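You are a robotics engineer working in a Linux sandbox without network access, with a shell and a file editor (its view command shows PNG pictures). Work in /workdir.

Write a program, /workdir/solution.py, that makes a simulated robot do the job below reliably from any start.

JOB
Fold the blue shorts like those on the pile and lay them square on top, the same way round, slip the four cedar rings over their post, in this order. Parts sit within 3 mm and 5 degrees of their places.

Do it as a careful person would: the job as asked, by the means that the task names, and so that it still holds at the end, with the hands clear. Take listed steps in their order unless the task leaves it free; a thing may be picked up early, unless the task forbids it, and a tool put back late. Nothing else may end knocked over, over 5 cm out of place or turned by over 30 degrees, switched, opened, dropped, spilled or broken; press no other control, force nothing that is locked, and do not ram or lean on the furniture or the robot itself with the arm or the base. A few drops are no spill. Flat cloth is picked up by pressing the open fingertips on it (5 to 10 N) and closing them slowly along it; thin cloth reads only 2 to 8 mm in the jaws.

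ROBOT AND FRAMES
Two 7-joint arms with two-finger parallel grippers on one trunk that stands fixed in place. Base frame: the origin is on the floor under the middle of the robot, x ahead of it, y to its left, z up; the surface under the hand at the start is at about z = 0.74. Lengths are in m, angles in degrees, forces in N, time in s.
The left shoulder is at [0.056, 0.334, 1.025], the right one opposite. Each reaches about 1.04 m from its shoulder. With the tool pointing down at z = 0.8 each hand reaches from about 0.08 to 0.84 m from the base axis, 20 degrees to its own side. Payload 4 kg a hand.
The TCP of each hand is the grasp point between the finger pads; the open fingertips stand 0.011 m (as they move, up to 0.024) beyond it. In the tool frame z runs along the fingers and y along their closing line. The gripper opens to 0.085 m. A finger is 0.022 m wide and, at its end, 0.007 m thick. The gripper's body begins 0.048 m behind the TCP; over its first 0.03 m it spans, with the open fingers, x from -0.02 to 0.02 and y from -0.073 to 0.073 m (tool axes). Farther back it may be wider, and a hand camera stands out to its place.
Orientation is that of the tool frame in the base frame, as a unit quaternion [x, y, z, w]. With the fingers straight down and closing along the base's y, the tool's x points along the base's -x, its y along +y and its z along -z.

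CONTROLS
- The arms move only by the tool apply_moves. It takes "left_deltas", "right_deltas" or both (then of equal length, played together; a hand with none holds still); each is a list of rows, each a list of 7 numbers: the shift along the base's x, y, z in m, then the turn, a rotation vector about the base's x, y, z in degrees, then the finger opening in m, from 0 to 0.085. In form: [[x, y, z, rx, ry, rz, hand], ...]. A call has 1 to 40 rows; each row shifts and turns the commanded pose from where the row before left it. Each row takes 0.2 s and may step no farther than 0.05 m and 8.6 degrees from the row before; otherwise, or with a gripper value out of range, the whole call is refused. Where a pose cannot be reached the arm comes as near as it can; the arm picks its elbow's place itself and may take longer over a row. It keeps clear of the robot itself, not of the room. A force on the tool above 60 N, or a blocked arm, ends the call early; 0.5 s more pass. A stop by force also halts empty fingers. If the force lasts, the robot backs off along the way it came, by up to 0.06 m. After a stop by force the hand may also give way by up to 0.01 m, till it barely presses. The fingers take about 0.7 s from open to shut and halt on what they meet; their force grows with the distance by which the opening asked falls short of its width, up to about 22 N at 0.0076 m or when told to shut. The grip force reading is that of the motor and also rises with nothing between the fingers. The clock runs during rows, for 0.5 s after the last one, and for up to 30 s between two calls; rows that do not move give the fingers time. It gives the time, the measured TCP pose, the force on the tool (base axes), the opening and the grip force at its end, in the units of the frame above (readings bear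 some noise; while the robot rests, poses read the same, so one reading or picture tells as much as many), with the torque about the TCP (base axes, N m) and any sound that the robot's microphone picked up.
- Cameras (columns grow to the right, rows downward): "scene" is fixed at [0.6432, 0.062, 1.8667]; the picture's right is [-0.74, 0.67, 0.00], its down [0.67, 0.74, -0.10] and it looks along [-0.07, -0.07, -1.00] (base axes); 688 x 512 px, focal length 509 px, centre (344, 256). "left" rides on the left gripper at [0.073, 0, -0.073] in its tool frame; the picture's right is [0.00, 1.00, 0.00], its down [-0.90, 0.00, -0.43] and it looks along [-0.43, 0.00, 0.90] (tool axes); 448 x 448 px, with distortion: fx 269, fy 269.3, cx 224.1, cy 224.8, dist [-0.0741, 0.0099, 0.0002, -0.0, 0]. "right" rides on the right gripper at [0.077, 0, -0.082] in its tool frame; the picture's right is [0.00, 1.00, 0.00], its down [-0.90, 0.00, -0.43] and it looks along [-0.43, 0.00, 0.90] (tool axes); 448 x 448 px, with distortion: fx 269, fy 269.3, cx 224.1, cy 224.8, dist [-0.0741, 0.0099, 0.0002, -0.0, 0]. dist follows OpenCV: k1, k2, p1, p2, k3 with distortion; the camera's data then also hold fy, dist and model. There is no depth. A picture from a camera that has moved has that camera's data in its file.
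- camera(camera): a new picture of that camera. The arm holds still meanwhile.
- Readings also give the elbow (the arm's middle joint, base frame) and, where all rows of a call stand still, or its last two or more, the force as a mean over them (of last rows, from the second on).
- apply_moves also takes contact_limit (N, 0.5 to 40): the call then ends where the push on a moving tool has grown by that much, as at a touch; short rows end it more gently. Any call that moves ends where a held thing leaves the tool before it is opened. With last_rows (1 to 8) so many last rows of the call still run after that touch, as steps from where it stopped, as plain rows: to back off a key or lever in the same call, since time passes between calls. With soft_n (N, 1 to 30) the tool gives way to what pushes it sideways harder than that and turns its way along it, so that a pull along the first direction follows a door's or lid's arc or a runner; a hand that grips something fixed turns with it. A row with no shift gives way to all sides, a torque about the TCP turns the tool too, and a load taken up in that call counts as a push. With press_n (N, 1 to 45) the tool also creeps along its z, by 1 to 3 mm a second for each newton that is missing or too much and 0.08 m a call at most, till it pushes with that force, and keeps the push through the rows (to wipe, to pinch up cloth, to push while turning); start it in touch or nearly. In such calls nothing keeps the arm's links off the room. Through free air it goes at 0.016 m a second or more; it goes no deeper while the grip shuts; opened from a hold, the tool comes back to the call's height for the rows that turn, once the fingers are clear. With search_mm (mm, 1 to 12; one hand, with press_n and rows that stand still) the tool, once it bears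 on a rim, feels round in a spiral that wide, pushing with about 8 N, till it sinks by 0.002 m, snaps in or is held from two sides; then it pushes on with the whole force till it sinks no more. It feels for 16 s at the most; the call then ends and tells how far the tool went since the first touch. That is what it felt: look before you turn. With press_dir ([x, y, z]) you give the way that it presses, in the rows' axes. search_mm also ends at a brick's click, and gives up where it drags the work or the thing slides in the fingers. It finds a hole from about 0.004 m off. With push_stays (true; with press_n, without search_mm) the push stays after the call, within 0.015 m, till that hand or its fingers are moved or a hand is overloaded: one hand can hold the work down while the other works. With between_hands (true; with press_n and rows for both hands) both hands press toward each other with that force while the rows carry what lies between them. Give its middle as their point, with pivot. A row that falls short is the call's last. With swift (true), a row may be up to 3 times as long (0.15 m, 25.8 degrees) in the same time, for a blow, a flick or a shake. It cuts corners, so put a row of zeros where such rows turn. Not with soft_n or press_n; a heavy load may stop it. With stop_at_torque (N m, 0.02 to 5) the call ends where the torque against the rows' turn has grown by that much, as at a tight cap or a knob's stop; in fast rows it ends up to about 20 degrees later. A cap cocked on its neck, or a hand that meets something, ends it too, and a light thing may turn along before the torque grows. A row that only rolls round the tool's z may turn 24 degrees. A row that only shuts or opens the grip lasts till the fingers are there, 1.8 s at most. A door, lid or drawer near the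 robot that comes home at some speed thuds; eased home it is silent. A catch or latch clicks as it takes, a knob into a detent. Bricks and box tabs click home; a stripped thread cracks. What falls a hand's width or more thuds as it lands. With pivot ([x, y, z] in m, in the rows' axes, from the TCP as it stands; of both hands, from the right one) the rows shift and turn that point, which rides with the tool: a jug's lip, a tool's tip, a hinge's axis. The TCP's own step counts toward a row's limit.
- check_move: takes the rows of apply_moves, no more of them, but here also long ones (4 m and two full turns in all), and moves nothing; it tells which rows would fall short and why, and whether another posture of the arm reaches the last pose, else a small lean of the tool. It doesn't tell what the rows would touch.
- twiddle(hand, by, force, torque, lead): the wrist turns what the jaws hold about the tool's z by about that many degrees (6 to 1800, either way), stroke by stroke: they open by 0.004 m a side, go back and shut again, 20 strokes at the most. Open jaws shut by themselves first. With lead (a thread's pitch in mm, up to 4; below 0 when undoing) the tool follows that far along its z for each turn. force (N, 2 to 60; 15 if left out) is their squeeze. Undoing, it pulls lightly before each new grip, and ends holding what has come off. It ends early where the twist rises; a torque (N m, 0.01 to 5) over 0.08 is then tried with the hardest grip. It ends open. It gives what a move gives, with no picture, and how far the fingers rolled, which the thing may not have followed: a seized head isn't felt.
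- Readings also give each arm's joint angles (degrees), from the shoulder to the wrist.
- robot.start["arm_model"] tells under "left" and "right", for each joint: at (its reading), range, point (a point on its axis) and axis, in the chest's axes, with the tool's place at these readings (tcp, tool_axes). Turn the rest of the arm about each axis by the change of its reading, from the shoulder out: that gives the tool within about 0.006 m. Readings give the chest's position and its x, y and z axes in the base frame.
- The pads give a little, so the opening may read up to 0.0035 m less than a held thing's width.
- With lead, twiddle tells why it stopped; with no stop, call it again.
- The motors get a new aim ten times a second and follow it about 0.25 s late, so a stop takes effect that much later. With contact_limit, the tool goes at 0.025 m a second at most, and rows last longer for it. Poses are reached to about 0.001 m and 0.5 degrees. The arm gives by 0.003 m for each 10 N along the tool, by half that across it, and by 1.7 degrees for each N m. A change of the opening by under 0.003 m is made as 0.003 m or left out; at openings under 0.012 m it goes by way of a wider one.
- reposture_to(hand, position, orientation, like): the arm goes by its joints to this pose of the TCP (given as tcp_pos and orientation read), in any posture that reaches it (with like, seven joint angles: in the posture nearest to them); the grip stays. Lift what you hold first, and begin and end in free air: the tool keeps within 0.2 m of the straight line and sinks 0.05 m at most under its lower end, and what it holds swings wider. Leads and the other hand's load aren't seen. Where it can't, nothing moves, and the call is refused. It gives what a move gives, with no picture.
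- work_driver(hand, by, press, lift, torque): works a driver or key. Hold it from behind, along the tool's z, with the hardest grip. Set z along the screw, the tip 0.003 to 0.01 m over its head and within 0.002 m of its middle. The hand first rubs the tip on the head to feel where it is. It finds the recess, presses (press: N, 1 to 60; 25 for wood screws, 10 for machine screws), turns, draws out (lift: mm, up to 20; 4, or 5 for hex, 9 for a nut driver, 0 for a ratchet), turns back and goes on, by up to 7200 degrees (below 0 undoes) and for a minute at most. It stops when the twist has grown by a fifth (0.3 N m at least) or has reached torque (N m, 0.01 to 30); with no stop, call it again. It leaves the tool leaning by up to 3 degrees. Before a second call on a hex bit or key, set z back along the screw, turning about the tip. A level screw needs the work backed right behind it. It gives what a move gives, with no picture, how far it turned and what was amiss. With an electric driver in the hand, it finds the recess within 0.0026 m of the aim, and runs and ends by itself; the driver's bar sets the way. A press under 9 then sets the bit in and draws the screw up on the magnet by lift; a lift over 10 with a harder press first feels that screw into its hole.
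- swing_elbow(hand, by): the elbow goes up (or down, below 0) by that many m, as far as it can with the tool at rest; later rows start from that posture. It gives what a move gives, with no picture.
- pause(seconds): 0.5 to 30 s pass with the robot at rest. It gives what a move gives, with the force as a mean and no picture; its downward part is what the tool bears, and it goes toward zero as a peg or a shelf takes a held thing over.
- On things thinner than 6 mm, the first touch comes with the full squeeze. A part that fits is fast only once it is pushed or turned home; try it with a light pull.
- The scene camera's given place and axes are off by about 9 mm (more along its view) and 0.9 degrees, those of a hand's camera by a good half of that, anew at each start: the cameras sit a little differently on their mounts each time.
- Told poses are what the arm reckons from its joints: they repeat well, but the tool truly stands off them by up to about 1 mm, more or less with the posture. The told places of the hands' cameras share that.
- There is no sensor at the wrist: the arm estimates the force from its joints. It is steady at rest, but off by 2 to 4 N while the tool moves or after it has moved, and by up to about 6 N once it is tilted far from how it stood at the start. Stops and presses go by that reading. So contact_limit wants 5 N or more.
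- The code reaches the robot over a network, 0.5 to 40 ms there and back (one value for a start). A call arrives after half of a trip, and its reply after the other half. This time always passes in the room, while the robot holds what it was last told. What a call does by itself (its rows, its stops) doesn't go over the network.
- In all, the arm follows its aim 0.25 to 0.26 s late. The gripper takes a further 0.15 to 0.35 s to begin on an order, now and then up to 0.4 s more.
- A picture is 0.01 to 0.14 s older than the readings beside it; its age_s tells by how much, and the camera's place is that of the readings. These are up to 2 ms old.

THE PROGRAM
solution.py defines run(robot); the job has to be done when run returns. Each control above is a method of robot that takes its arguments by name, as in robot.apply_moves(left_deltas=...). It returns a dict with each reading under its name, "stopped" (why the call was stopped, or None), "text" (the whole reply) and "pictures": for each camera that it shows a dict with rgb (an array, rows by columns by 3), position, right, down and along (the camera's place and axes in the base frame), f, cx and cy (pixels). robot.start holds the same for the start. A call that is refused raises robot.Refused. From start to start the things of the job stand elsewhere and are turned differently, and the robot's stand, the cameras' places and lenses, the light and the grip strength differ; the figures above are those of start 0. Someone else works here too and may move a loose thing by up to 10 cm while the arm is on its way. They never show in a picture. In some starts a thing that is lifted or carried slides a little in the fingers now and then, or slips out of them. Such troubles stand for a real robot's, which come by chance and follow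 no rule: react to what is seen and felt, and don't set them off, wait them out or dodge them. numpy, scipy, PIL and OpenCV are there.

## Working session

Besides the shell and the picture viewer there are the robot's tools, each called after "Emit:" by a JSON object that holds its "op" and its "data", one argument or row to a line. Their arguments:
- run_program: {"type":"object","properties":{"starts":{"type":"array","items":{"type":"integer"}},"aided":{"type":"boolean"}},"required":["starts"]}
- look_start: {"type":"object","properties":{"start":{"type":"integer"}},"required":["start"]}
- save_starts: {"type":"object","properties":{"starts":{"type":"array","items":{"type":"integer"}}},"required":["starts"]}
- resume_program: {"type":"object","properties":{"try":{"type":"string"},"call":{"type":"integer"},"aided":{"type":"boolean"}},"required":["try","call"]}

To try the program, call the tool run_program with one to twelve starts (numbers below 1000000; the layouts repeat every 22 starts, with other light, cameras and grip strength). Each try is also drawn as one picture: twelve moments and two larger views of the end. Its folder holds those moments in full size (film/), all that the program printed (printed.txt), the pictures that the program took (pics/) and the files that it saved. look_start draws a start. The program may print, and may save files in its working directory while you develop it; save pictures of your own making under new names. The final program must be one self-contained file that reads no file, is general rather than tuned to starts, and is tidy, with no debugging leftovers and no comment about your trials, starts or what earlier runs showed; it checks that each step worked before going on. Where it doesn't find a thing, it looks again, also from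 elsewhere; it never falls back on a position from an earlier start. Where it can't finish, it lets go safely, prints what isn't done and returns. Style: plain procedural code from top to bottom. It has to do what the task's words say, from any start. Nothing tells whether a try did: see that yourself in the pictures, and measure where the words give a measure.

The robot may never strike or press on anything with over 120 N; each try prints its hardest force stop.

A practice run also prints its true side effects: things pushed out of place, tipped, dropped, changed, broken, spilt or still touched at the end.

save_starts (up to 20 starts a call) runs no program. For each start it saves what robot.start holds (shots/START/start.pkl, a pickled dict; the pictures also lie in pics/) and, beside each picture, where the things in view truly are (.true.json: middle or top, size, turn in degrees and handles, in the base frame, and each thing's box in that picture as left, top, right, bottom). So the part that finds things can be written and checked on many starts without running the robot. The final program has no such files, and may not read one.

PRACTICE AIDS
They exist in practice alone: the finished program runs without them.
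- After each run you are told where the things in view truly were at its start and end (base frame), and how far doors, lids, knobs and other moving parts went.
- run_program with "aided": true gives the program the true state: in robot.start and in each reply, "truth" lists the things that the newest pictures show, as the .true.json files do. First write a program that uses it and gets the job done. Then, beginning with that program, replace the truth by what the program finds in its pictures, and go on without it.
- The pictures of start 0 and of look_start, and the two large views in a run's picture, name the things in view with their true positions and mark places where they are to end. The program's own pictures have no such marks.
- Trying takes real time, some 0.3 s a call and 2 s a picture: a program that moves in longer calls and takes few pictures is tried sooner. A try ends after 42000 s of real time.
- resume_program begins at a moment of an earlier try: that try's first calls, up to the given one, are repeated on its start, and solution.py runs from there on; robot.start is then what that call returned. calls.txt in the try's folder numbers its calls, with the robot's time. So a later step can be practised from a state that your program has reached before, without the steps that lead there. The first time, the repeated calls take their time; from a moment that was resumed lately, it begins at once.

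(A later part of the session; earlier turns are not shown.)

```bash
cd /workdir && ls && wc -l src/*.py && cat all.sh && cat src/m.py
```

```text
all.sh
fake.py
lay.py
mk.sh
mont.py
mos.py
pics
piles.pkl
runs
shots
show.py
solution.py
src
start0
t1.py
t2.py
t3.py
t4.py
t5.py
tab.py
util.py
v
world.py
   45 src/a1.py
   56 src/base0.py
   68 src/base1.py
   22 src/base2.py
  164 src/c.py
   61 src/d.py
   13 src/e1.py
   23 src/e2.py
   15 src/e3.py
   20 src/e4.py
   27 src/e5.py
   31 src/e6.py
   33 src/e7.py
   43 src/e8.py
  131 src/e9.py
  290 src/f.py
  106 src/l.py
  255 src/m.py
  161 src/p.py
  209 src/r.py
  118 src/s.py
    7 src/v1.py
   20 src/z.py
 1918 total
#!/bin/bash
cd /workdir; ./mk.sh src/m.py src/p.py src/c.py src/s.py src/r.py src/l.py src/f.py src/z.py "$@"
"""Fold the shorts like those on the pile, lay them on top, then slip the cedar rings over their post."""
import cv2
import numpy as np
from scipy.ndimage import gaussian_filter1d
from scipy.optimize import least_squares, minimize
from scipy.spatial.transform import Rotation

UP = np.array([0.0, 0.0, 1.0])
HANDS = ("left", "right")
SIDE = {"left": 1, "right": -1}
UPPER_ARM, FOREARM, WRIST = 0.4208, 0.3143, 0.3095
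OPEN, HOVER = 0.085, 0.16
TABLE, TABLE_LENGTH, TABLE_DEPTH = 0.74, 1.6, 0.72
RING_RADIUS, RING_THICKNESS, POST_RADIUS, POST_HEIGHT = 0.021, 0.015, 0.042, 0.085
WAIST, LENGTH, FOLDED_LENGTH, FOLDED_WIDTH, PILE_HEIGHT = 0.356, 0.46, 0.26, 0.29, 0.032
# Outlines as (ahead, to the right): the shorts folded once, from the waist, and twice, from the cross fold.
HALVED = np.array([(0, 0), (0.28, 0), (0.46, 0.03), (0.46, 0.285), (0.26, 0.27), (0.04, 0.186), (0, 0.182)])
FOLDED = np.array([(0, 0), (0.26, 0), (0.258, 0.184), (0.221, 0.186), (0.19, 0.204), (0.191, 0.278),
                   (0.178, 0.28), (0.178, 0.294), (0.04, 0.282), (0, 0.272)])
CELL, STEPS = 0.002, 30
now = {}


# ---------------------------------------------------------------- geometry

def unit(v):
    return v / np.maximum(np.linalg.norm(v, axis=-1, keepdims=True), 1e-9)


def way(degrees):
    angle = np.radians(degrees)
    return np.stack([np.cos(angle), np.sin(angle), 0 * angle], -1)


def heading(v):
    return np.degrees(np.arctan2(v[..., 1], v[..., 0]))


def wrap(degrees):
    return (degrees + 180) % 360 - 180


def at(p, z=0.0):
    return p * [1, 1, 0] + z * UP


def leftward(v):
    return np.cross(UP, v)


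def dot(a, b):
    return (a * b).sum(-1)


def span(a, b):
    return np.linalg.norm(at(a - b), axis=-1)


def over(value, limit):
    return np.maximum(value - limit, 0)


def frame(z, x):
    z = unit(z)
    x = unit(x - z * (x @ z))
    return Rotation.from_matrix(np.stack([x, np.cross(z, x), z], 1))


def turn(axis, degrees):
    return Rotation.from_rotvec(unit(np.asarray(axis, float)) * np.radians(degrees))


def depth_in(points, origin, ahead, lengthwise, leftwise):
    """How deep points lie in a level rectangle, given by its ranges ahead of and to the left of an origin."""
    a, b = dot(points - origin, ahead), dot(points - origin, leftward(ahead))
    return over(np.min([a - lengthwise[0], lengthwise[1] - a, b - leftwise[0], leftwise[1] - b], 0), 0)


# ---------------------------------------------------------------- arms

def shoulder(hand):
    return now["shoulder"][hand]


def other(hand):
    return "right" if hand == "left" else "left"


def nearest(*points):
    return min(HANDS, key=lambda hand: max(span(p, shoulder(hand)) for p in points))


def position(hand):
    return np.array(now["reading"][hand + "_tcp_pos"])


def orientation(hand):
    return Rotation.from_quat(now["reading"][hand + "_orientation"])


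def gap(hand):
    return now["reading"][hand + "_finger_gap"]


def elbow_for(wrist):
    """The raised elbow for a wrist, both measured from the shoulder."""
    reach = np.clip(np.linalg.norm(wrist, axis=-1, keepdims=True), 0.2, UPPER_ARM + FOREARM - 0.001)
    along = unit(wrist)
    base = (UPPER_ARM ** 2 - FOREARM ** 2 + reach ** 2) / (2 * reach)
    return base * along + np.sqrt(UPPER_ARM ** 2 - base ** 2) * unit(UP - along * along[..., 2:])


def slack(hand, p, rotation):
    """How far (m) a pose of the tool is inside the arm's limits."""
    z = rotation.apply(UP)
    wrist = p - WRIST * z - shoulder(hand)
    reach = np.linalg.norm(wrist)
    bend = np.degrees(np.arccos(np.clip(unit(wrist - elbow_for(wrist)) @ z, -1, 1)))
    return min(UPPER_ARM + FOREARM - 0.012 - reach, reach - 0.29, (110 - bend) / 300)


def posture(hand, p, rotation):
    """Joint angles for a pose, with the elbow up."""
    wrist = p - WRIST * rotation.apply(UP) - shoulder(hand)
    upper, fore = unit(elbow_for(wrist)), unit(wrist - elbow_for(wrist))
    bend = np.degrees(np.arccos(upper @ fore))
    upper_frame = frame(upper, fore)
    hand_frame = (upper_frame * turn([0, 1, 0], bend)).inv() * rotation * turn(UP, 180)
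    angles = []
    for joint in (upper_frame, hand_frame):
        a, b, c = joint.as_euler("ZYZ", degrees=True)
        angles.append((wrap(a + 180), -b, wrap(c + 180)) if abs(c if joint is upper_frame else a) > 90 else (a, b, c))
    (a, b, c), (d, e, f) = angles
    return [float(q) for q in (-SIDE[hand] * a, b, SIDE[hand] * c, bend, SIDE[hand] * d, e, SIDE[hand] * f)]


def lean_needed(hand, p, rotation, axis, most=110):
    """The least turn of the tool about an axis with which the arm reaches p."""
    options = []
    for lean in range(0, most + 1, 2):
        options.append((slack(hand, p, turn(axis, lean) * rotation), lean))
        if options[-1][0] > 0:
            break
    return max(options)[1]


def reaching(hand, p, rotation):
    """The rotation, tipped away from the shoulder as far as the reach needs."""
    axis = np.cross(rotation.apply(UP), p - shoulder(hand))
    return turn(axis, lean_needed(hand, p, rotation, axis)) * rotation


def upright(yaw):
    """Fingers straight down, with the camera on the side of this heading."""
    return frame(-UP, way(yaw))


def level(hand, p, closing, least=0):
    """Fingers that close level along a direction, the camera outward, leaning as far as the reach needs."""
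    toward = leftward(closing) * (1 if leftward(closing) @ (p - shoulder(hand)) >= 0 else -1)
    axis, rotation = -leftward(toward), upright(heading(toward))
    return turn(axis, max(least, lean_needed(hand, p, rotation, axis, 64))) * rotation


def lean_of(rotation):
    return np.degrees(np.arccos(np.clip(-rotation.apply(UP)[2], -1, 1)))


def yaw_of(rotation):
    return heading((turn(np.cross(rotation.apply(UP), -UP), lean_of(rotation)) * rotation).apply([1, 0, 0]))


def outward(hand, p):
    return heading(p - shoulder(hand))


def tip_length(opening):
    """How far the fingertips stand beyond the TCP."""
    return 0.024 - 0.93 * (0.057 - np.sqrt(0.057 ** 2 - (opening / 2 - 0.005) ** 2))


def tip_offset(rotation, opening):
    """From the TCP to the lowest point of the fingertips, midway between them."""
    x, _, z = rotation.as_matrix().T
    return z * tip_length(opening) - x * 0.010 * np.clip(4 * x[2], -1, 1)


def hangs_below(rotation, opening):
    """How far the lowest of fingertips, knuckles and camera lies under the TCP."""
    parts = [(0.011, opening / 2 + 0.007, tip_length(opening)), (0.02, 0.063 + 0.12 * opening, -0.048)]
    corners = [(sx * x, sy * y, z) for x, y, z in parts for sx in (1, -1) for sy in (1, -1)]
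    return -rotation.apply(corners + [(0.11, 0.03, -0.065), (0.11, -0.03, -0.065)])[:, 2].min()


def move(ways, step=0.048, **options):
    """Play waypoints (position, rotation, opening, least rows) for one or both hands. None keeps a value."""
    last = {h: (position(h), orientation(h), now["opening"][h]) for h in ways}
    rows = {h: [] for h in ways}
    for points in zip(*ways.values()):
        count, steps = 1, {}
        for h, point in zip(ways, points):
            point = (*point, None, None, None)
            goal = [old if new is None else new for old, new in zip(last[h], point)]
            shift, roll = goal[0] - last[h][0], (goal[1] * last[h][1].inv()).as_rotvec(degrees=True)
            count = max(count, np.linalg.norm(shift) / step, np.linalg.norm(roll) / 8.4, point[3] or 1)
            steps[h], last[h] = (shift, roll, last[h][2], goal[2]), goal
        count = int(np.ceil(count))
        for h, (shift, roll, first, final) in steps.items():
            for opening in np.linspace(first, final, count + 1)[1:]:
                rows[h].append([float(v) for v in (*shift / count, *roll / count, opening)])
    for first in range(0, len(rows[h]), 40):
        part = {h: rows[h][first:first + 40] for h in ways}
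        now["reading"] = now["robot"].apply_moves(**{h + "_deltas": part[h] for h in ways}, **options)
        now["opening"].update({h: part[h][-1][6] for h in ways})
        if now["reading"]["stopped"]:
            return False
    return all(np.linalg.norm(position(h) - last[h][0]) < 0.025 for h in ways)


def go(hand, p=None, rotation=None, opening=None, rows=None, **options):
    return move({hand: [(p, rotation, opening, rows)]}, **options)


def rise(hand):
    """Take an empty hand straight up to where it can travel, and open it."""
    p = at(position(hand), max(position(hand)[2], TABLE + HOVER))
    if p[2] > position(hand)[2] + 0.025 or now["opening"][hand] < OPEN:
        go(hand, p, reaching(hand, p, orientation(hand)), OPEN)


def travel(hand, p, rotation):
    """Bring an empty hand through free air to a pose, in the usual posture."""
    robot = now["robot"]
    rise(hand)
    try:
        now["reading"] = robot.reposture_to(hand=hand, position=[float(v) for v in p],
                                            orientation=[float(v) for v in rotation.as_quat()],
                                            like=posture(hand, p, rotation))
    except robot.Refused:
        go(hand, p, rotation)
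    return np.linalg.norm(position(hand) - p) < 0.01


def rest(hand):
    p = shoulder(hand) + 0.40 * way(35 * SIDE[hand])
    if np.linalg.norm(position(hand) - p) > 0.01:
        travel(hand, p, upright(35 * SIDE[hand]))


def begin(robot):
    start = robot.start
    now.update(robot=robot, reading=start, opening={}, shoulder={}, mount={c: np.zeros(6) for c in start["pictures"]})
    for hand in HANDS:
        now["shoulder"][hand] = np.add(start["chest position"], start["arm_model"][hand]["point"][1])
        now["opening"][hand] = OPEN
```

```bash
cd /workdir && cat src/l.py src/f.py
```

```text
# ---------------------------------------------------------------- planning two-handed moves

def strain(hand, p, closing=None):
    """How far points on the table are beyond the easy reach of fingers that close along a direction."""
    d = at(p - shoulder(hand))
    along = 0 if closing is None else dot(d, closing)
    across = np.sqrt(over(dot(d, d), along ** 2))
    return over(np.sqrt(along ** 2 + over(across, 0.26) ** 2 + 0.008), 0.70) + over(0.34, np.linalg.norm(d, axis=-1))


def arm_points(hand, p):
    """Points from the gripper to the elbow, with the tool at p and leaning as little as it can."""
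    d = p - shoulder(hand)
    far = np.linalg.norm(d, axis=-1, keepdims=True)
    lean = over(np.arcsin(d[..., 2:] / far) + np.arcsin(np.clip((far ** 2 + WRIST ** 2 - 0.72 ** 2) / (2 * WRIST * far), -1, 1)), 0)
    wrist = d - WRIST * (np.sin(lean) * unit(at(d)) - np.cos(lean) * UP)
    elbow = elbow_for(wrist)
    points = [d + part * (wrist - d) for part in (0.12, 0.4, 0.7, 1)] + [wrist + part * (elbow - wrist) for part in (0.33, 0.67, 1)]
    return (shoulder(hand) + np.stack(points, -2)).astype(np.float32)


def crowding(places):
    """How much too close the arms come with the hands at these places."""
    left, right = (arm_points(hand, places[hand]) for hand in HANDS)
    apart = np.linalg.norm(left[..., :, None, :] - right[..., None, :, :], axis=-1).min((-1, -2))
    return over(0.19, apart) + over(places["right"][..., 1], places["left"][..., 1])


def plan_lay(lead, width, length, breadth, then):
    """The best way to lay down cloth that hangs from both hands, with lead on the left as they go forward.

    Returns the cost, the point between the hands at the end, and the direction of travel. The cloth trails by length
    and reaches out by breadth to each side; then(point) prices what is to be done with it next.
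    """
    depth, along, angle = np.meshgrid(np.arange(0.03, 0.6, 0.02), np.arange(-0.46, 0.6, 0.02), np.arange(0, 360, 7.5))
    place, forward = on_table(depth.ravel(), along.ravel()), way(angle.ravel())
    sides = {lead: width / 2, other(lead): -width / 2}

    def point(back, side, height=0.0):
        return place - back * forward + side * leftward(forward) + height * UP

    cost = 0
    for hand, side in sides.items():
        start, end = point(length, side), point(0, side)
        far, depth = span(start, shoulder(hand)), dot(start - now["table"][0], now["table"][1])
        cost += 8 * (strain(hand, end) + off_table(end, 0.03) + over(depth, 0.61) + over(0.36, far)) + 5 * over(far, 1.0)
        cost += 0.5 * over(span(point(length + 0.08, side), shoulder(hand)), 1.0) + 0.1 * over(span(end, shoulder(hand)), 0.7)
        cost += 8 * on_pile(end, 0.06) + 0.4 * off_table(end, 0.1)
    for back in (0, length / 3, 2 * length / 3, length):
        for side in np.array([-1, -0.5, 0, 0.5, 1]) * (width / 2 + (breadth - width / 2) * min(0.3 + 1.3 * back / length, 1)):
            cost += off_table(point(back, side), 0.01) + 0.05 * off_table(point(back, side), 0.08)
            cost += 2 * on_pile(point(back, side), 0.02) + 0.1 * on_pile(point(back, side), 0.06)
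    for thing in now["things"]:
        cost += 3 * depth_in(thing["place"], place, forward, (-length - 0.1, 0.12), (-breadth - 0.07, breadth + 0.07))
    keep = np.argsort(cost)[:9000]
    place, forward, cost = place[keep], forward[keep], cost[keep]
    cost += then(point)
    for part in (0, 0.5, 1):
        cost += 4 * crowding({hand: point(part * length, side, part * length + 0.03) for hand, side in sides.items()})
    return cost.min(), place[cost.argmin()], forward[cost.argmin()]


def pile_hand():
    return nearest(*placed(FOLDED, *now["pile"]))


def plan_halving(lead):
    """Lay the shorts hanging from their middle line, waist in the lead hand, where one hand can fold and take them."""
    def then(point):
        waist, landing, fold = point(0.09, 0.23), point(0.09, -0.3), point(0.13, -0.03)
        along = unit(waist - landing)
        flip = [sum(8 * strain(hand, p, along) + 0.5 * over(span(p, shoulder(hand)), 0.68) for p in (waist, landing)) for hand in HANDS]
        take = 8 * strain(pile_hand(), fold, along) + over(span(fold, shoulder(pile_hand())), 0.66)
        return np.minimum(*flip) + take + 3 * (on_pile(landing, 0.11) + on_pile(waist, 0.06) + off_table(landing, 0.1))

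    return plan_lay(lead, 0.40, 0.25, 0.24, then)


def halving_cost(lead, middle, hems):
    """The cost of taking the flat shorts by the waist's middle with the lead hand, and by the hems with the other."""
    down = unit(hems - middle)
    return (8 * (strain(lead, middle, down) + strain(other(lead), hems, leftward(down)))
            + 4 * crowding({lead: at(middle, TABLE + 0.03), other(lead): at(hems, TABLE + 0.03)}))


def plan_spreading(lead, line=None):
    """Lay the shorts hanging from their waist where they can be halved next. The hands' line now has this heading."""
    def then(point):
        cost = np.minimum(*(halving_cost(hand, point(0, 0), point(0.43, 0)) + now["halving"][hand][0] for hand in HANDS))
        return cost + (0 if line is None else 0.0006 * abs(wrap(heading(SIDE[lead] * (point(0, 1) - point(0, 0))) - line)))

    return plan_lay(lead, 0.30, 0.44, 0.29, then)


def plan_opening(lead, width):
    """Lay the shorts hanging from any two corners so that their far end can be taken and spread next."""
    cost, _, onward = now["spreading"][other(lead)]

    def then(point):
        reach = strain(lead, point(0.38, 0.06)) + strain(lead, point(0.22, 0.19))
        reach += strain(other(lead), point(0.38, -0.06)) + strain(other(lead), point(0.22, -0.19))
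        return cost + 3 * reach + 0.001 * abs(wrap(heading(point(1, 0) - point(0, 0)) - heading(onward)))

    return plan_lay(lead, width, 0.42, max(0.23, width / 2 + 0.05), then)


# ---------------------------------------------------------------- handling the cloth

WAIST_BITE, FOLD_BITE, FOLD_TILT, HANG_TILT, END_TILT = 0.035, 0.04, 12, 10, 50


def grip_way(hand, point, inward, opening, bite=0.0, tilt=0):
    """Waypoints that press the open fingertips on the cloth, and waypoints that close them.

    Without a bite both fingers close on the point. With one, the point is on the cloth's edge: the inner finger stays
    that far inside while the outer one sweeps along the table and gathers all layers.
    """
    tipping = turn(leftward(inward), -tilt)
    rotation = tipping * level(hand, at(point, TABLE + 0.05), inward)

    def tcp(width):
        sweep = inward * (bite - width - 0.004) + tipping.apply(inward) * (width / 2 + 0.004) - 0.0015 * UP
        return at(point, TABLE + 0.001) + (sweep if bite else 0) - tip_offset(rotation, width)

    down = [(tcp(opening) + height * UP, rotation, opening, rows) for height, rows in ((0.05, 1), (0.008, 2), (0, 1))]
    return down, [(tcp(width), rotation, width) for width in np.linspace(opening, 0.014, 4)[1:]] + [(None, None, 0.0)]


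def hover(hand, p, rotation):
    above = at(p, TABLE + HOVER)
    return travel(hand, above, reaching(hand, above, rotation))


def holds(hand):
    return now["opening"][hand] == 0 and 0.0012 < gap(hand) < 0.032


def let_go(aways):
    """Open, and draw each hand off the cloth along its direction."""
    ways = {}
    for hand, away in aways.items():
        p, clear = position(hand), at(position(hand) + 0.05 * away, max(position(hand)[2], TABLE + HOVER))
        ways[hand] = [(None, None, min(gap(hand) + 0.028, OPEN)), (p + 0.04 * away + 0.018 * UP,),
                      (clear, reaching(hand, clear, orientation(hand)), OPEN)]
    move(ways)


def grip(ways):
    """Take the cloth with each hand along its waypoints. If any hand misses, all let go."""
    for hand in sorted(HANDS, key=lambda hand: hand == now["looked"], reverse=True):
        hover(hand, *ways[hand][0][0][:2]) if hand in ways else rest(hand)
    if move({hand: ways[hand][0] for hand in ways}) or all(position(hand)[2] < TABLE + 0.06 for hand in ways):
        move({hand: ways[hand][1] for hand in ways})
    if all(holds(hand) for hand in ways):
        return True
    let_go({hand: np.zeros(3) for hand in ways})
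    return False


def carry(ways):
    """Play waypoints with cloth in hand. After a stop, go on with the rest, so that the cloth still comes down gently."""
    whole = True
    while not move(ways) and any(holds(hand) for hand in ways):
        reached = np.argmin(sum(np.linalg.norm(np.array([p[0] for p in ways[hand]]) - position(hand), axis=1) for hand in ways))
        ways, whole = {hand: points[reached + 1:] for hand, points in ways.items()}, False
        if not all(ways.values()):
            break
    return whole and all(holds(hand) for hand in ways)


def within_reach(hand, p, toward):
    """The point, moved toward another until the arm can hold cloth there."""
    for q in np.linspace(p, at(toward, p[2]), 40):
        if 0.36 < span(q, shoulder(hand)) and np.linalg.norm(q - shoulder(hand)) < 1.015 and dot(q - now["table"][0], now["table"][1]) < 0.63:
            break
    return q


def lay(lead, plan, width, lengths):
    """Lift the cloth with both hands till it hangs free, then lower it on a slope so that it comes to lie flat behind them."""
    _, place, forward = plan
    middle, line = (position("left") + position("right")) / 2, position("left") - position("right")
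    first, last = (wrap(heading(v) - 90) + 90 for v in (line, SIDE[lead] * leftward(forward)))
    ends = {hand: place + SIDE[hand] * width / 2 * way(last) for hand in HANDS}
    run = max(lengths.values()) + 0.08
    run = min(span(within_reach(hand, ends[hand] - run * forward + lengths[hand] * UP, ends[hand]), ends[hand]) for hand in HANDS)
    stages = [(middle + part * (place - run * forward - middle), first + part * (last - first), width + part2 * (span(line, 0) - width), hang)
              for part, part2, hang in ((0, 1, 0.35), (0.15, 0.5, 0.8), (0.45, 0, 1), (0.75, 0, 1), (1, 0, 1))]
    stages += [(place - part * run * forward, last, width, hang) for part, hang in ((0.8, 0.83), (0.55, 0.56), (0.28, 0.28), (0, 0))]
    ways = {}
    for hand in HANDS:
        yaw = outward(hand, position(hand)) + wrap(yaw_of(orientation(hand)) - outward(hand, position(hand)))
        ways[hand] = []
        for centre, angle, apart, hang in stages:
            p = at(centre + SIDE[hand] * apart / 2 * way(angle), TABLE + 0.03 + hang * (lengths[hand] + 0.02))
            p = within_reach(hand, p, shoulder(hand) + 0.7 * way(outward(hand, p)))
            rotation = reaching(hand, p, upright(outward(hand, p) + np.clip(yaw + angle - first - outward(hand, p), -140, 140)))
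            ways[hand].append((at(p, max(p[2], TABLE + 0.006 + hangs_below(rotation, 0.035))), rotation))
    carry(ways)
    let_go({hand: unit(0.6 * forward + SIDE[hand] * way(last)) for hand in HANDS})
    now["shorts"] = np.array([place - 0.5 * max(lengths.values()) * forward])


def pinch_way(hand, point, closing, opening):
    """A pinch that closes along the given direction if the arm can manage that, else as near to it as it can."""
    easiest = wrap(2 * (outward(hand, point) + 90 - heading(closing))) / 2
    for part in np.linspace(0, 1, 10):
        inward = way(heading(closing) + part * easiest)
        if lean_of(level(hand, at(point, TABLE + 0.05), inward)) < 56 and strain(hand, point, inward) < 0.015:
            break
    return grip_way(hand, point, inward, opening)


def drag(point, goal):
    """Pull the shorts over the table by one corner."""
    hand = nearest(point, goal)
    if grip({hand: pinch_way(hand, point, unit(at(goal - point)), 0.05)}):
        points = [at(p, TABLE + z) for p, z in ((point, 0.08), (goal, 0.07), (goal, 0.045))]
        carry({hand: [(p, reaching(hand, p, upright(yaw_of(orientation(hand))))) for p in points]})
        let_go({hand: unit(at(goal - point))})


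def taking_cost(points):
    return 8 * sum(strain(hand, points[hand]) for hand in HANDS) + 4 * crowding({h: at(points[h], TABLE + 0.03) for h in HANDS})


def fetch(points):
    """If a hand can't reach its point, drag that point nearer with the other hand."""
    hand = max(HANDS, key=lambda hand: strain(hand, points[hand]))
    if strain(hand, points[hand]) < 0.025:
        return False
    spots = on_table(np.arange(0.06, 0.5, 0.02)[:, None], np.arange(-0.4, 0.5, 0.02)).reshape(-1, 3)
    cost = 10 * (over(span(spots, shoulder(hand)), 0.92) + strain(other(hand), spots) + on_pile(spots, 0.08)) + span(spots, points[hand])
    drag(points[hand], spots[cost.argmin()])
    return True


def open_out(view, tries):
    """Hang the shorts from two corners that lie far apart, and lay them down again. Later tries take other corners."""
    found = corners(view)
    found = found if len(found) > 2 else (view["edge"] + 0.024 * inwards(view["edge"]))[::60]
    pairs = [min(({"left": a, "right": b}, {"left": b, "right": a}), key=taking_cost) for k, a in enumerate(found) for b in found[:k]]
    pairs.sort(key=lambda pair: 0.1 * taking_cost(pair) - min(span(*pair.values()), 0.5))
    points = pairs[tries // 2 % 3 % len(pairs)]
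    if fetch(points):
        return
    width = np.clip(span(*points.values()), 0.26, 0.42)
    plans = {lead: plan_opening(lead, width) for lead in HANDS}
    lead = min(HANDS, key=lambda hand: plans[hand][0])
    if grip({hand: pinch_way(hand, points[hand], way(outward(hand, points[hand]) + 90), 0.05) for hand in HANDS}):
        lay(lead, plans[lead], width, dict.fromkeys(HANDS, 0.44))


def spread(view, halves):
    """Hang the shorts from both ends of the waistband and lay them flat, the same face up.

    Where the band's end is tucked under, only the upper layer is taken, a little way in, so that the tuck falls out.
    """
    picks, width = [], -0.02
    for sense, half in zip((1, -1), halves):
        whole = len(half) * CELL > 0.43 * WAIST
        k = max(len(half) - (11 if whole else 21), 14)
        along = unit(half[min(k + 3, len(half) - 1)] - half[max(k - 14, 0)]) if len(half) > 14 else unit(half[-1] - half[0])
        picks.append((half[min(k, len(half) - 1)] + (0.017 if whole else 0.028) * sense * leftward(along), along, 0.04))
        width += k * CELL
    options = []
    for lead in HANDS:
        points = {lead: picks[0][0], other(lead): picks[1][0]}
        plan = plan_spreading(lead, heading(points["left"] - points["right"]))
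        options.append((taking_cost(points) + plan[0], lead, points, plan))
    _, lead, points, plan = min(options, key=lambda option: option[0])
    if not fetch(points) and grip({lead: pinch_way(lead, *picks[0]), other(lead): pinch_way(other(lead), *picks[1])}):
        lay(lead, plan, np.clip(width, 0.2, 0.295), dict.fromkeys(HANDS, 0.44))


def halve(middle, legs):
    """Fold the flat shorts lengthwise: hang them from their middle line and lay them down sideways."""
    down = unit(at((legs[0] + legs[1]) / 2 - middle))
    tips = [corner - 0.022 * down + side * 0.02 * leftward(down) for corner, side in zip(legs, (1, -1))]
    across = unit(at(tips[1] - tips[0]))
    across = across if span(*tips) > 0.04 and abs(across @ down) < 0.45 else -leftward(down)
    lead = min(HANDS, key=lambda hand: halving_cost(hand, middle, tips[0]) + now["halving"][hand][0])
    hand, hems = other(lead), (tips[0] + tips[1]) / 2
    if halving_cost(lead, middle, hems) > 0.25:
        return False
    if span(*tips) > OPEN + 0.004:
        hems = tips[1] - across * OPEN / 2
        press, _ = grip_way(hand, tips[0], across, OPEN, OPEN, 6)
        slid = press[-1][0] + across * (span(*tips) - OPEN)
        hover(hand, *press[0][:2])
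        move({hand: press + [(slid, None, None, 3), (slid + 0.03 * UP,)]})
    opening = np.clip(span(*tips), 0.06, OPEN)
    if grip({lead: grip_way(lead, middle, down, WAIST_BITE + 0.02, WAIST_BITE, 3), hand: grip_way(hand, hems, across, opening)}):
        lay(lead, now["halving"][lead], span(position("left"), position("right")) - 0.004, {lead: 0.19, hand: 0.25})
    return True


def edge_pose(hand, tip, rotation, inward, tilt):
    """The pose that holds the cloth's edge at tip, with the fingers tilted toward inward."""
    rotation = turn(leftward(inward), -tilt) * rotation
    rotation = reaching(hand, tip - 0.02 * rotation.apply(UP), rotation)
    p = tip - tip_length(0.01) * rotation.apply(UP)
    return at(p, max(p[2], TABLE + 0.002 + hangs_below(rotation, 0.04))), rotation


def fold_across(view, origin, ahead):
    """Turn the waist half over onto the legs, till it reaches past the hems as on the pile."""
    waist = leave(view, origin + 0.1 * ahead - 0.09 * leftward(ahead), -ahead)
    hem = leave(view, origin + 0.3 * ahead - 0.14 * leftward(ahead), ahead)
    run = (hem - waist) @ ahead + 0.07 - 2 * WAIST_BITE
    start = at(waist + WAIST_BITE * ahead, TABLE + 0.008)
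    hand = nearest(start, start + run * ahead)
    if not grip({hand: grip_way(hand, waist, ahead, WAIST_BITE + 0.02, WAIST_BITE, 6)}):
        return
    rotation = level(hand, at(waist, TABLE + 0.05), ahead)
    parts = np.array([0.05, 0.2, 0.35, 0.5, 0.65, 0.8, 0.93, 1])
    heights = 0.45 * run * (1 - abs(2 * parts - 1) ** 1.3) ** (1 / 1.3)
    carry({hand: [edge_pose(hand, start + part * run * ahead + height * UP, rotation, ahead, 6 - 46 * part)
                  for part, height in zip(parts, heights)]})
    let_go({hand: ahead})
    now["shorts"] = np.array([start + 0.75 * run * ahead])


def stack(view, origin, inward):
    """Take the folded shorts by the middle of their cross fold and lay them on the pile from its far edge to its near one."""
    hand, (corner, ahead) = pile_hand(), now["pile"]
    fold = leave(view, origin + 0.1 * inward - 0.132 * leftward(inward), -inward)
    if not grip({hand: grip_way(hand, fold, inward, FOLD_BITE + 0.02, FOLD_BITE, FOLD_TILT)}):
        return False
    rotation = level(hand, at(fold, TABLE + 0.05), inward)
    goal = corner + FOLD_BITE * ahead - 0.132 * leftward(ahead) + (PILE_HEIGHT + 0.012) * UP
    roll = wrap(yaw_of(rotation) + heading(ahead) - heading(inward) - outward(hand, goal))
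    roll += wrap(outward(hand, goal) - outward(hand, fold)) - wrap(yaw_of(rotation) - outward(hand, fold))
    hang = FOLDED_LENGTH - FOLD_BITE + 0.015
    lifted, above = at(fold + 0.13 * inward, goal[2] + hang), goal + 0.12 * ahead + hang * UP
    stages = [(at(fold + 0.06 * inward, TABLE + 0.1), 0, FOLD_TILT), (lifted, 0, HANG_TILT)]
    stages += [(lifted + part * (above - lifted), part, HANG_TILT) for part in (0.33, 0.67, 1)]
    stages += [(goal + (hang + 0.02) * ahead + hang * UP, 1, HANG_TILT)]
    stages += [(goal + part * (hang + 0.02) * ahead + height * hang * UP, 1, END_TILT + part * (HANG_TILT - END_TILT))
               for part, height in ((0.8, 0.8), (0.55, 0.5), (0.3, 0.24), (0.12, 0.07), (0, 0))]
    points = []
    for tip, part, tilt in stages:
        turned, along = turn(UP, part * roll) * rotation, turn(UP, part * roll).apply(inward)
        if part == 1:
            tilt += lean_needed(hand, tip, turn(leftward(along), -tilt) * turned, -leftward(along), int(95 - tilt))
        points.append(edge_pose(hand, tip, turned, along, tilt))
    done = carry({hand: points[:6]}) and carry({hand: points[6:]})
    let_go({hand: -ahead})
    return done


def find_shorts(height, thickness):
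    """Look at the shorts where they should be, or else search the table."""
    view = look(now["shorts"].mean(0), height, thickness)
    if view is None:
        places = [p for p in find_blue(scan()) if on_pile(p, 0) == 0]
        view = look(places[0]) if places else None
    if view:
        now["shorts"] = view["edge"]
    return view


def fold_shorts():
    """Work the shorts from a heap to the pile. Each step is judged by the next look, and a bad one is undone."""
    now["halving"] = {hand: plan_halving(hand) for hand in HANDS}
    now["spreading"] = {hand: plan_spreading(hand) for hand in HANDS}
    folds = tries = 0
    for step in range(STEPS):
        view = find_shorts(*((0.55, 0.005), (0.48, 0.008), (0.42, 0.012))[folds])
        if view is None:
            return False
        if folds == 2:
            origin, ahead, misfit = fit_shape(view, FOLDED, range(0, 360, 45))
            if misfit < 0.08:
                if stack(view, origin, ahead):
                    return True
                continue
        if folds >= 1:
            origin, ahead, misfit = fit_shape(view, HALVED, range(0, 360, 45))
            if misfit < 0.07:
                fold_across(view, origin, ahead)
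                folds = 2
                continue
        waist = find_waist(view)
        legs = waist and find_legs(view, *waist[:2])
        folds = 0
        if legs and halve(waist[0], legs):
            folds = 1
        elif waist and sum(map(len, waist[2])) * CELL > 0.24:
            spread(view, waist[2])
        else:
            open_out(view, tries)
            tries += 1
    return False
```

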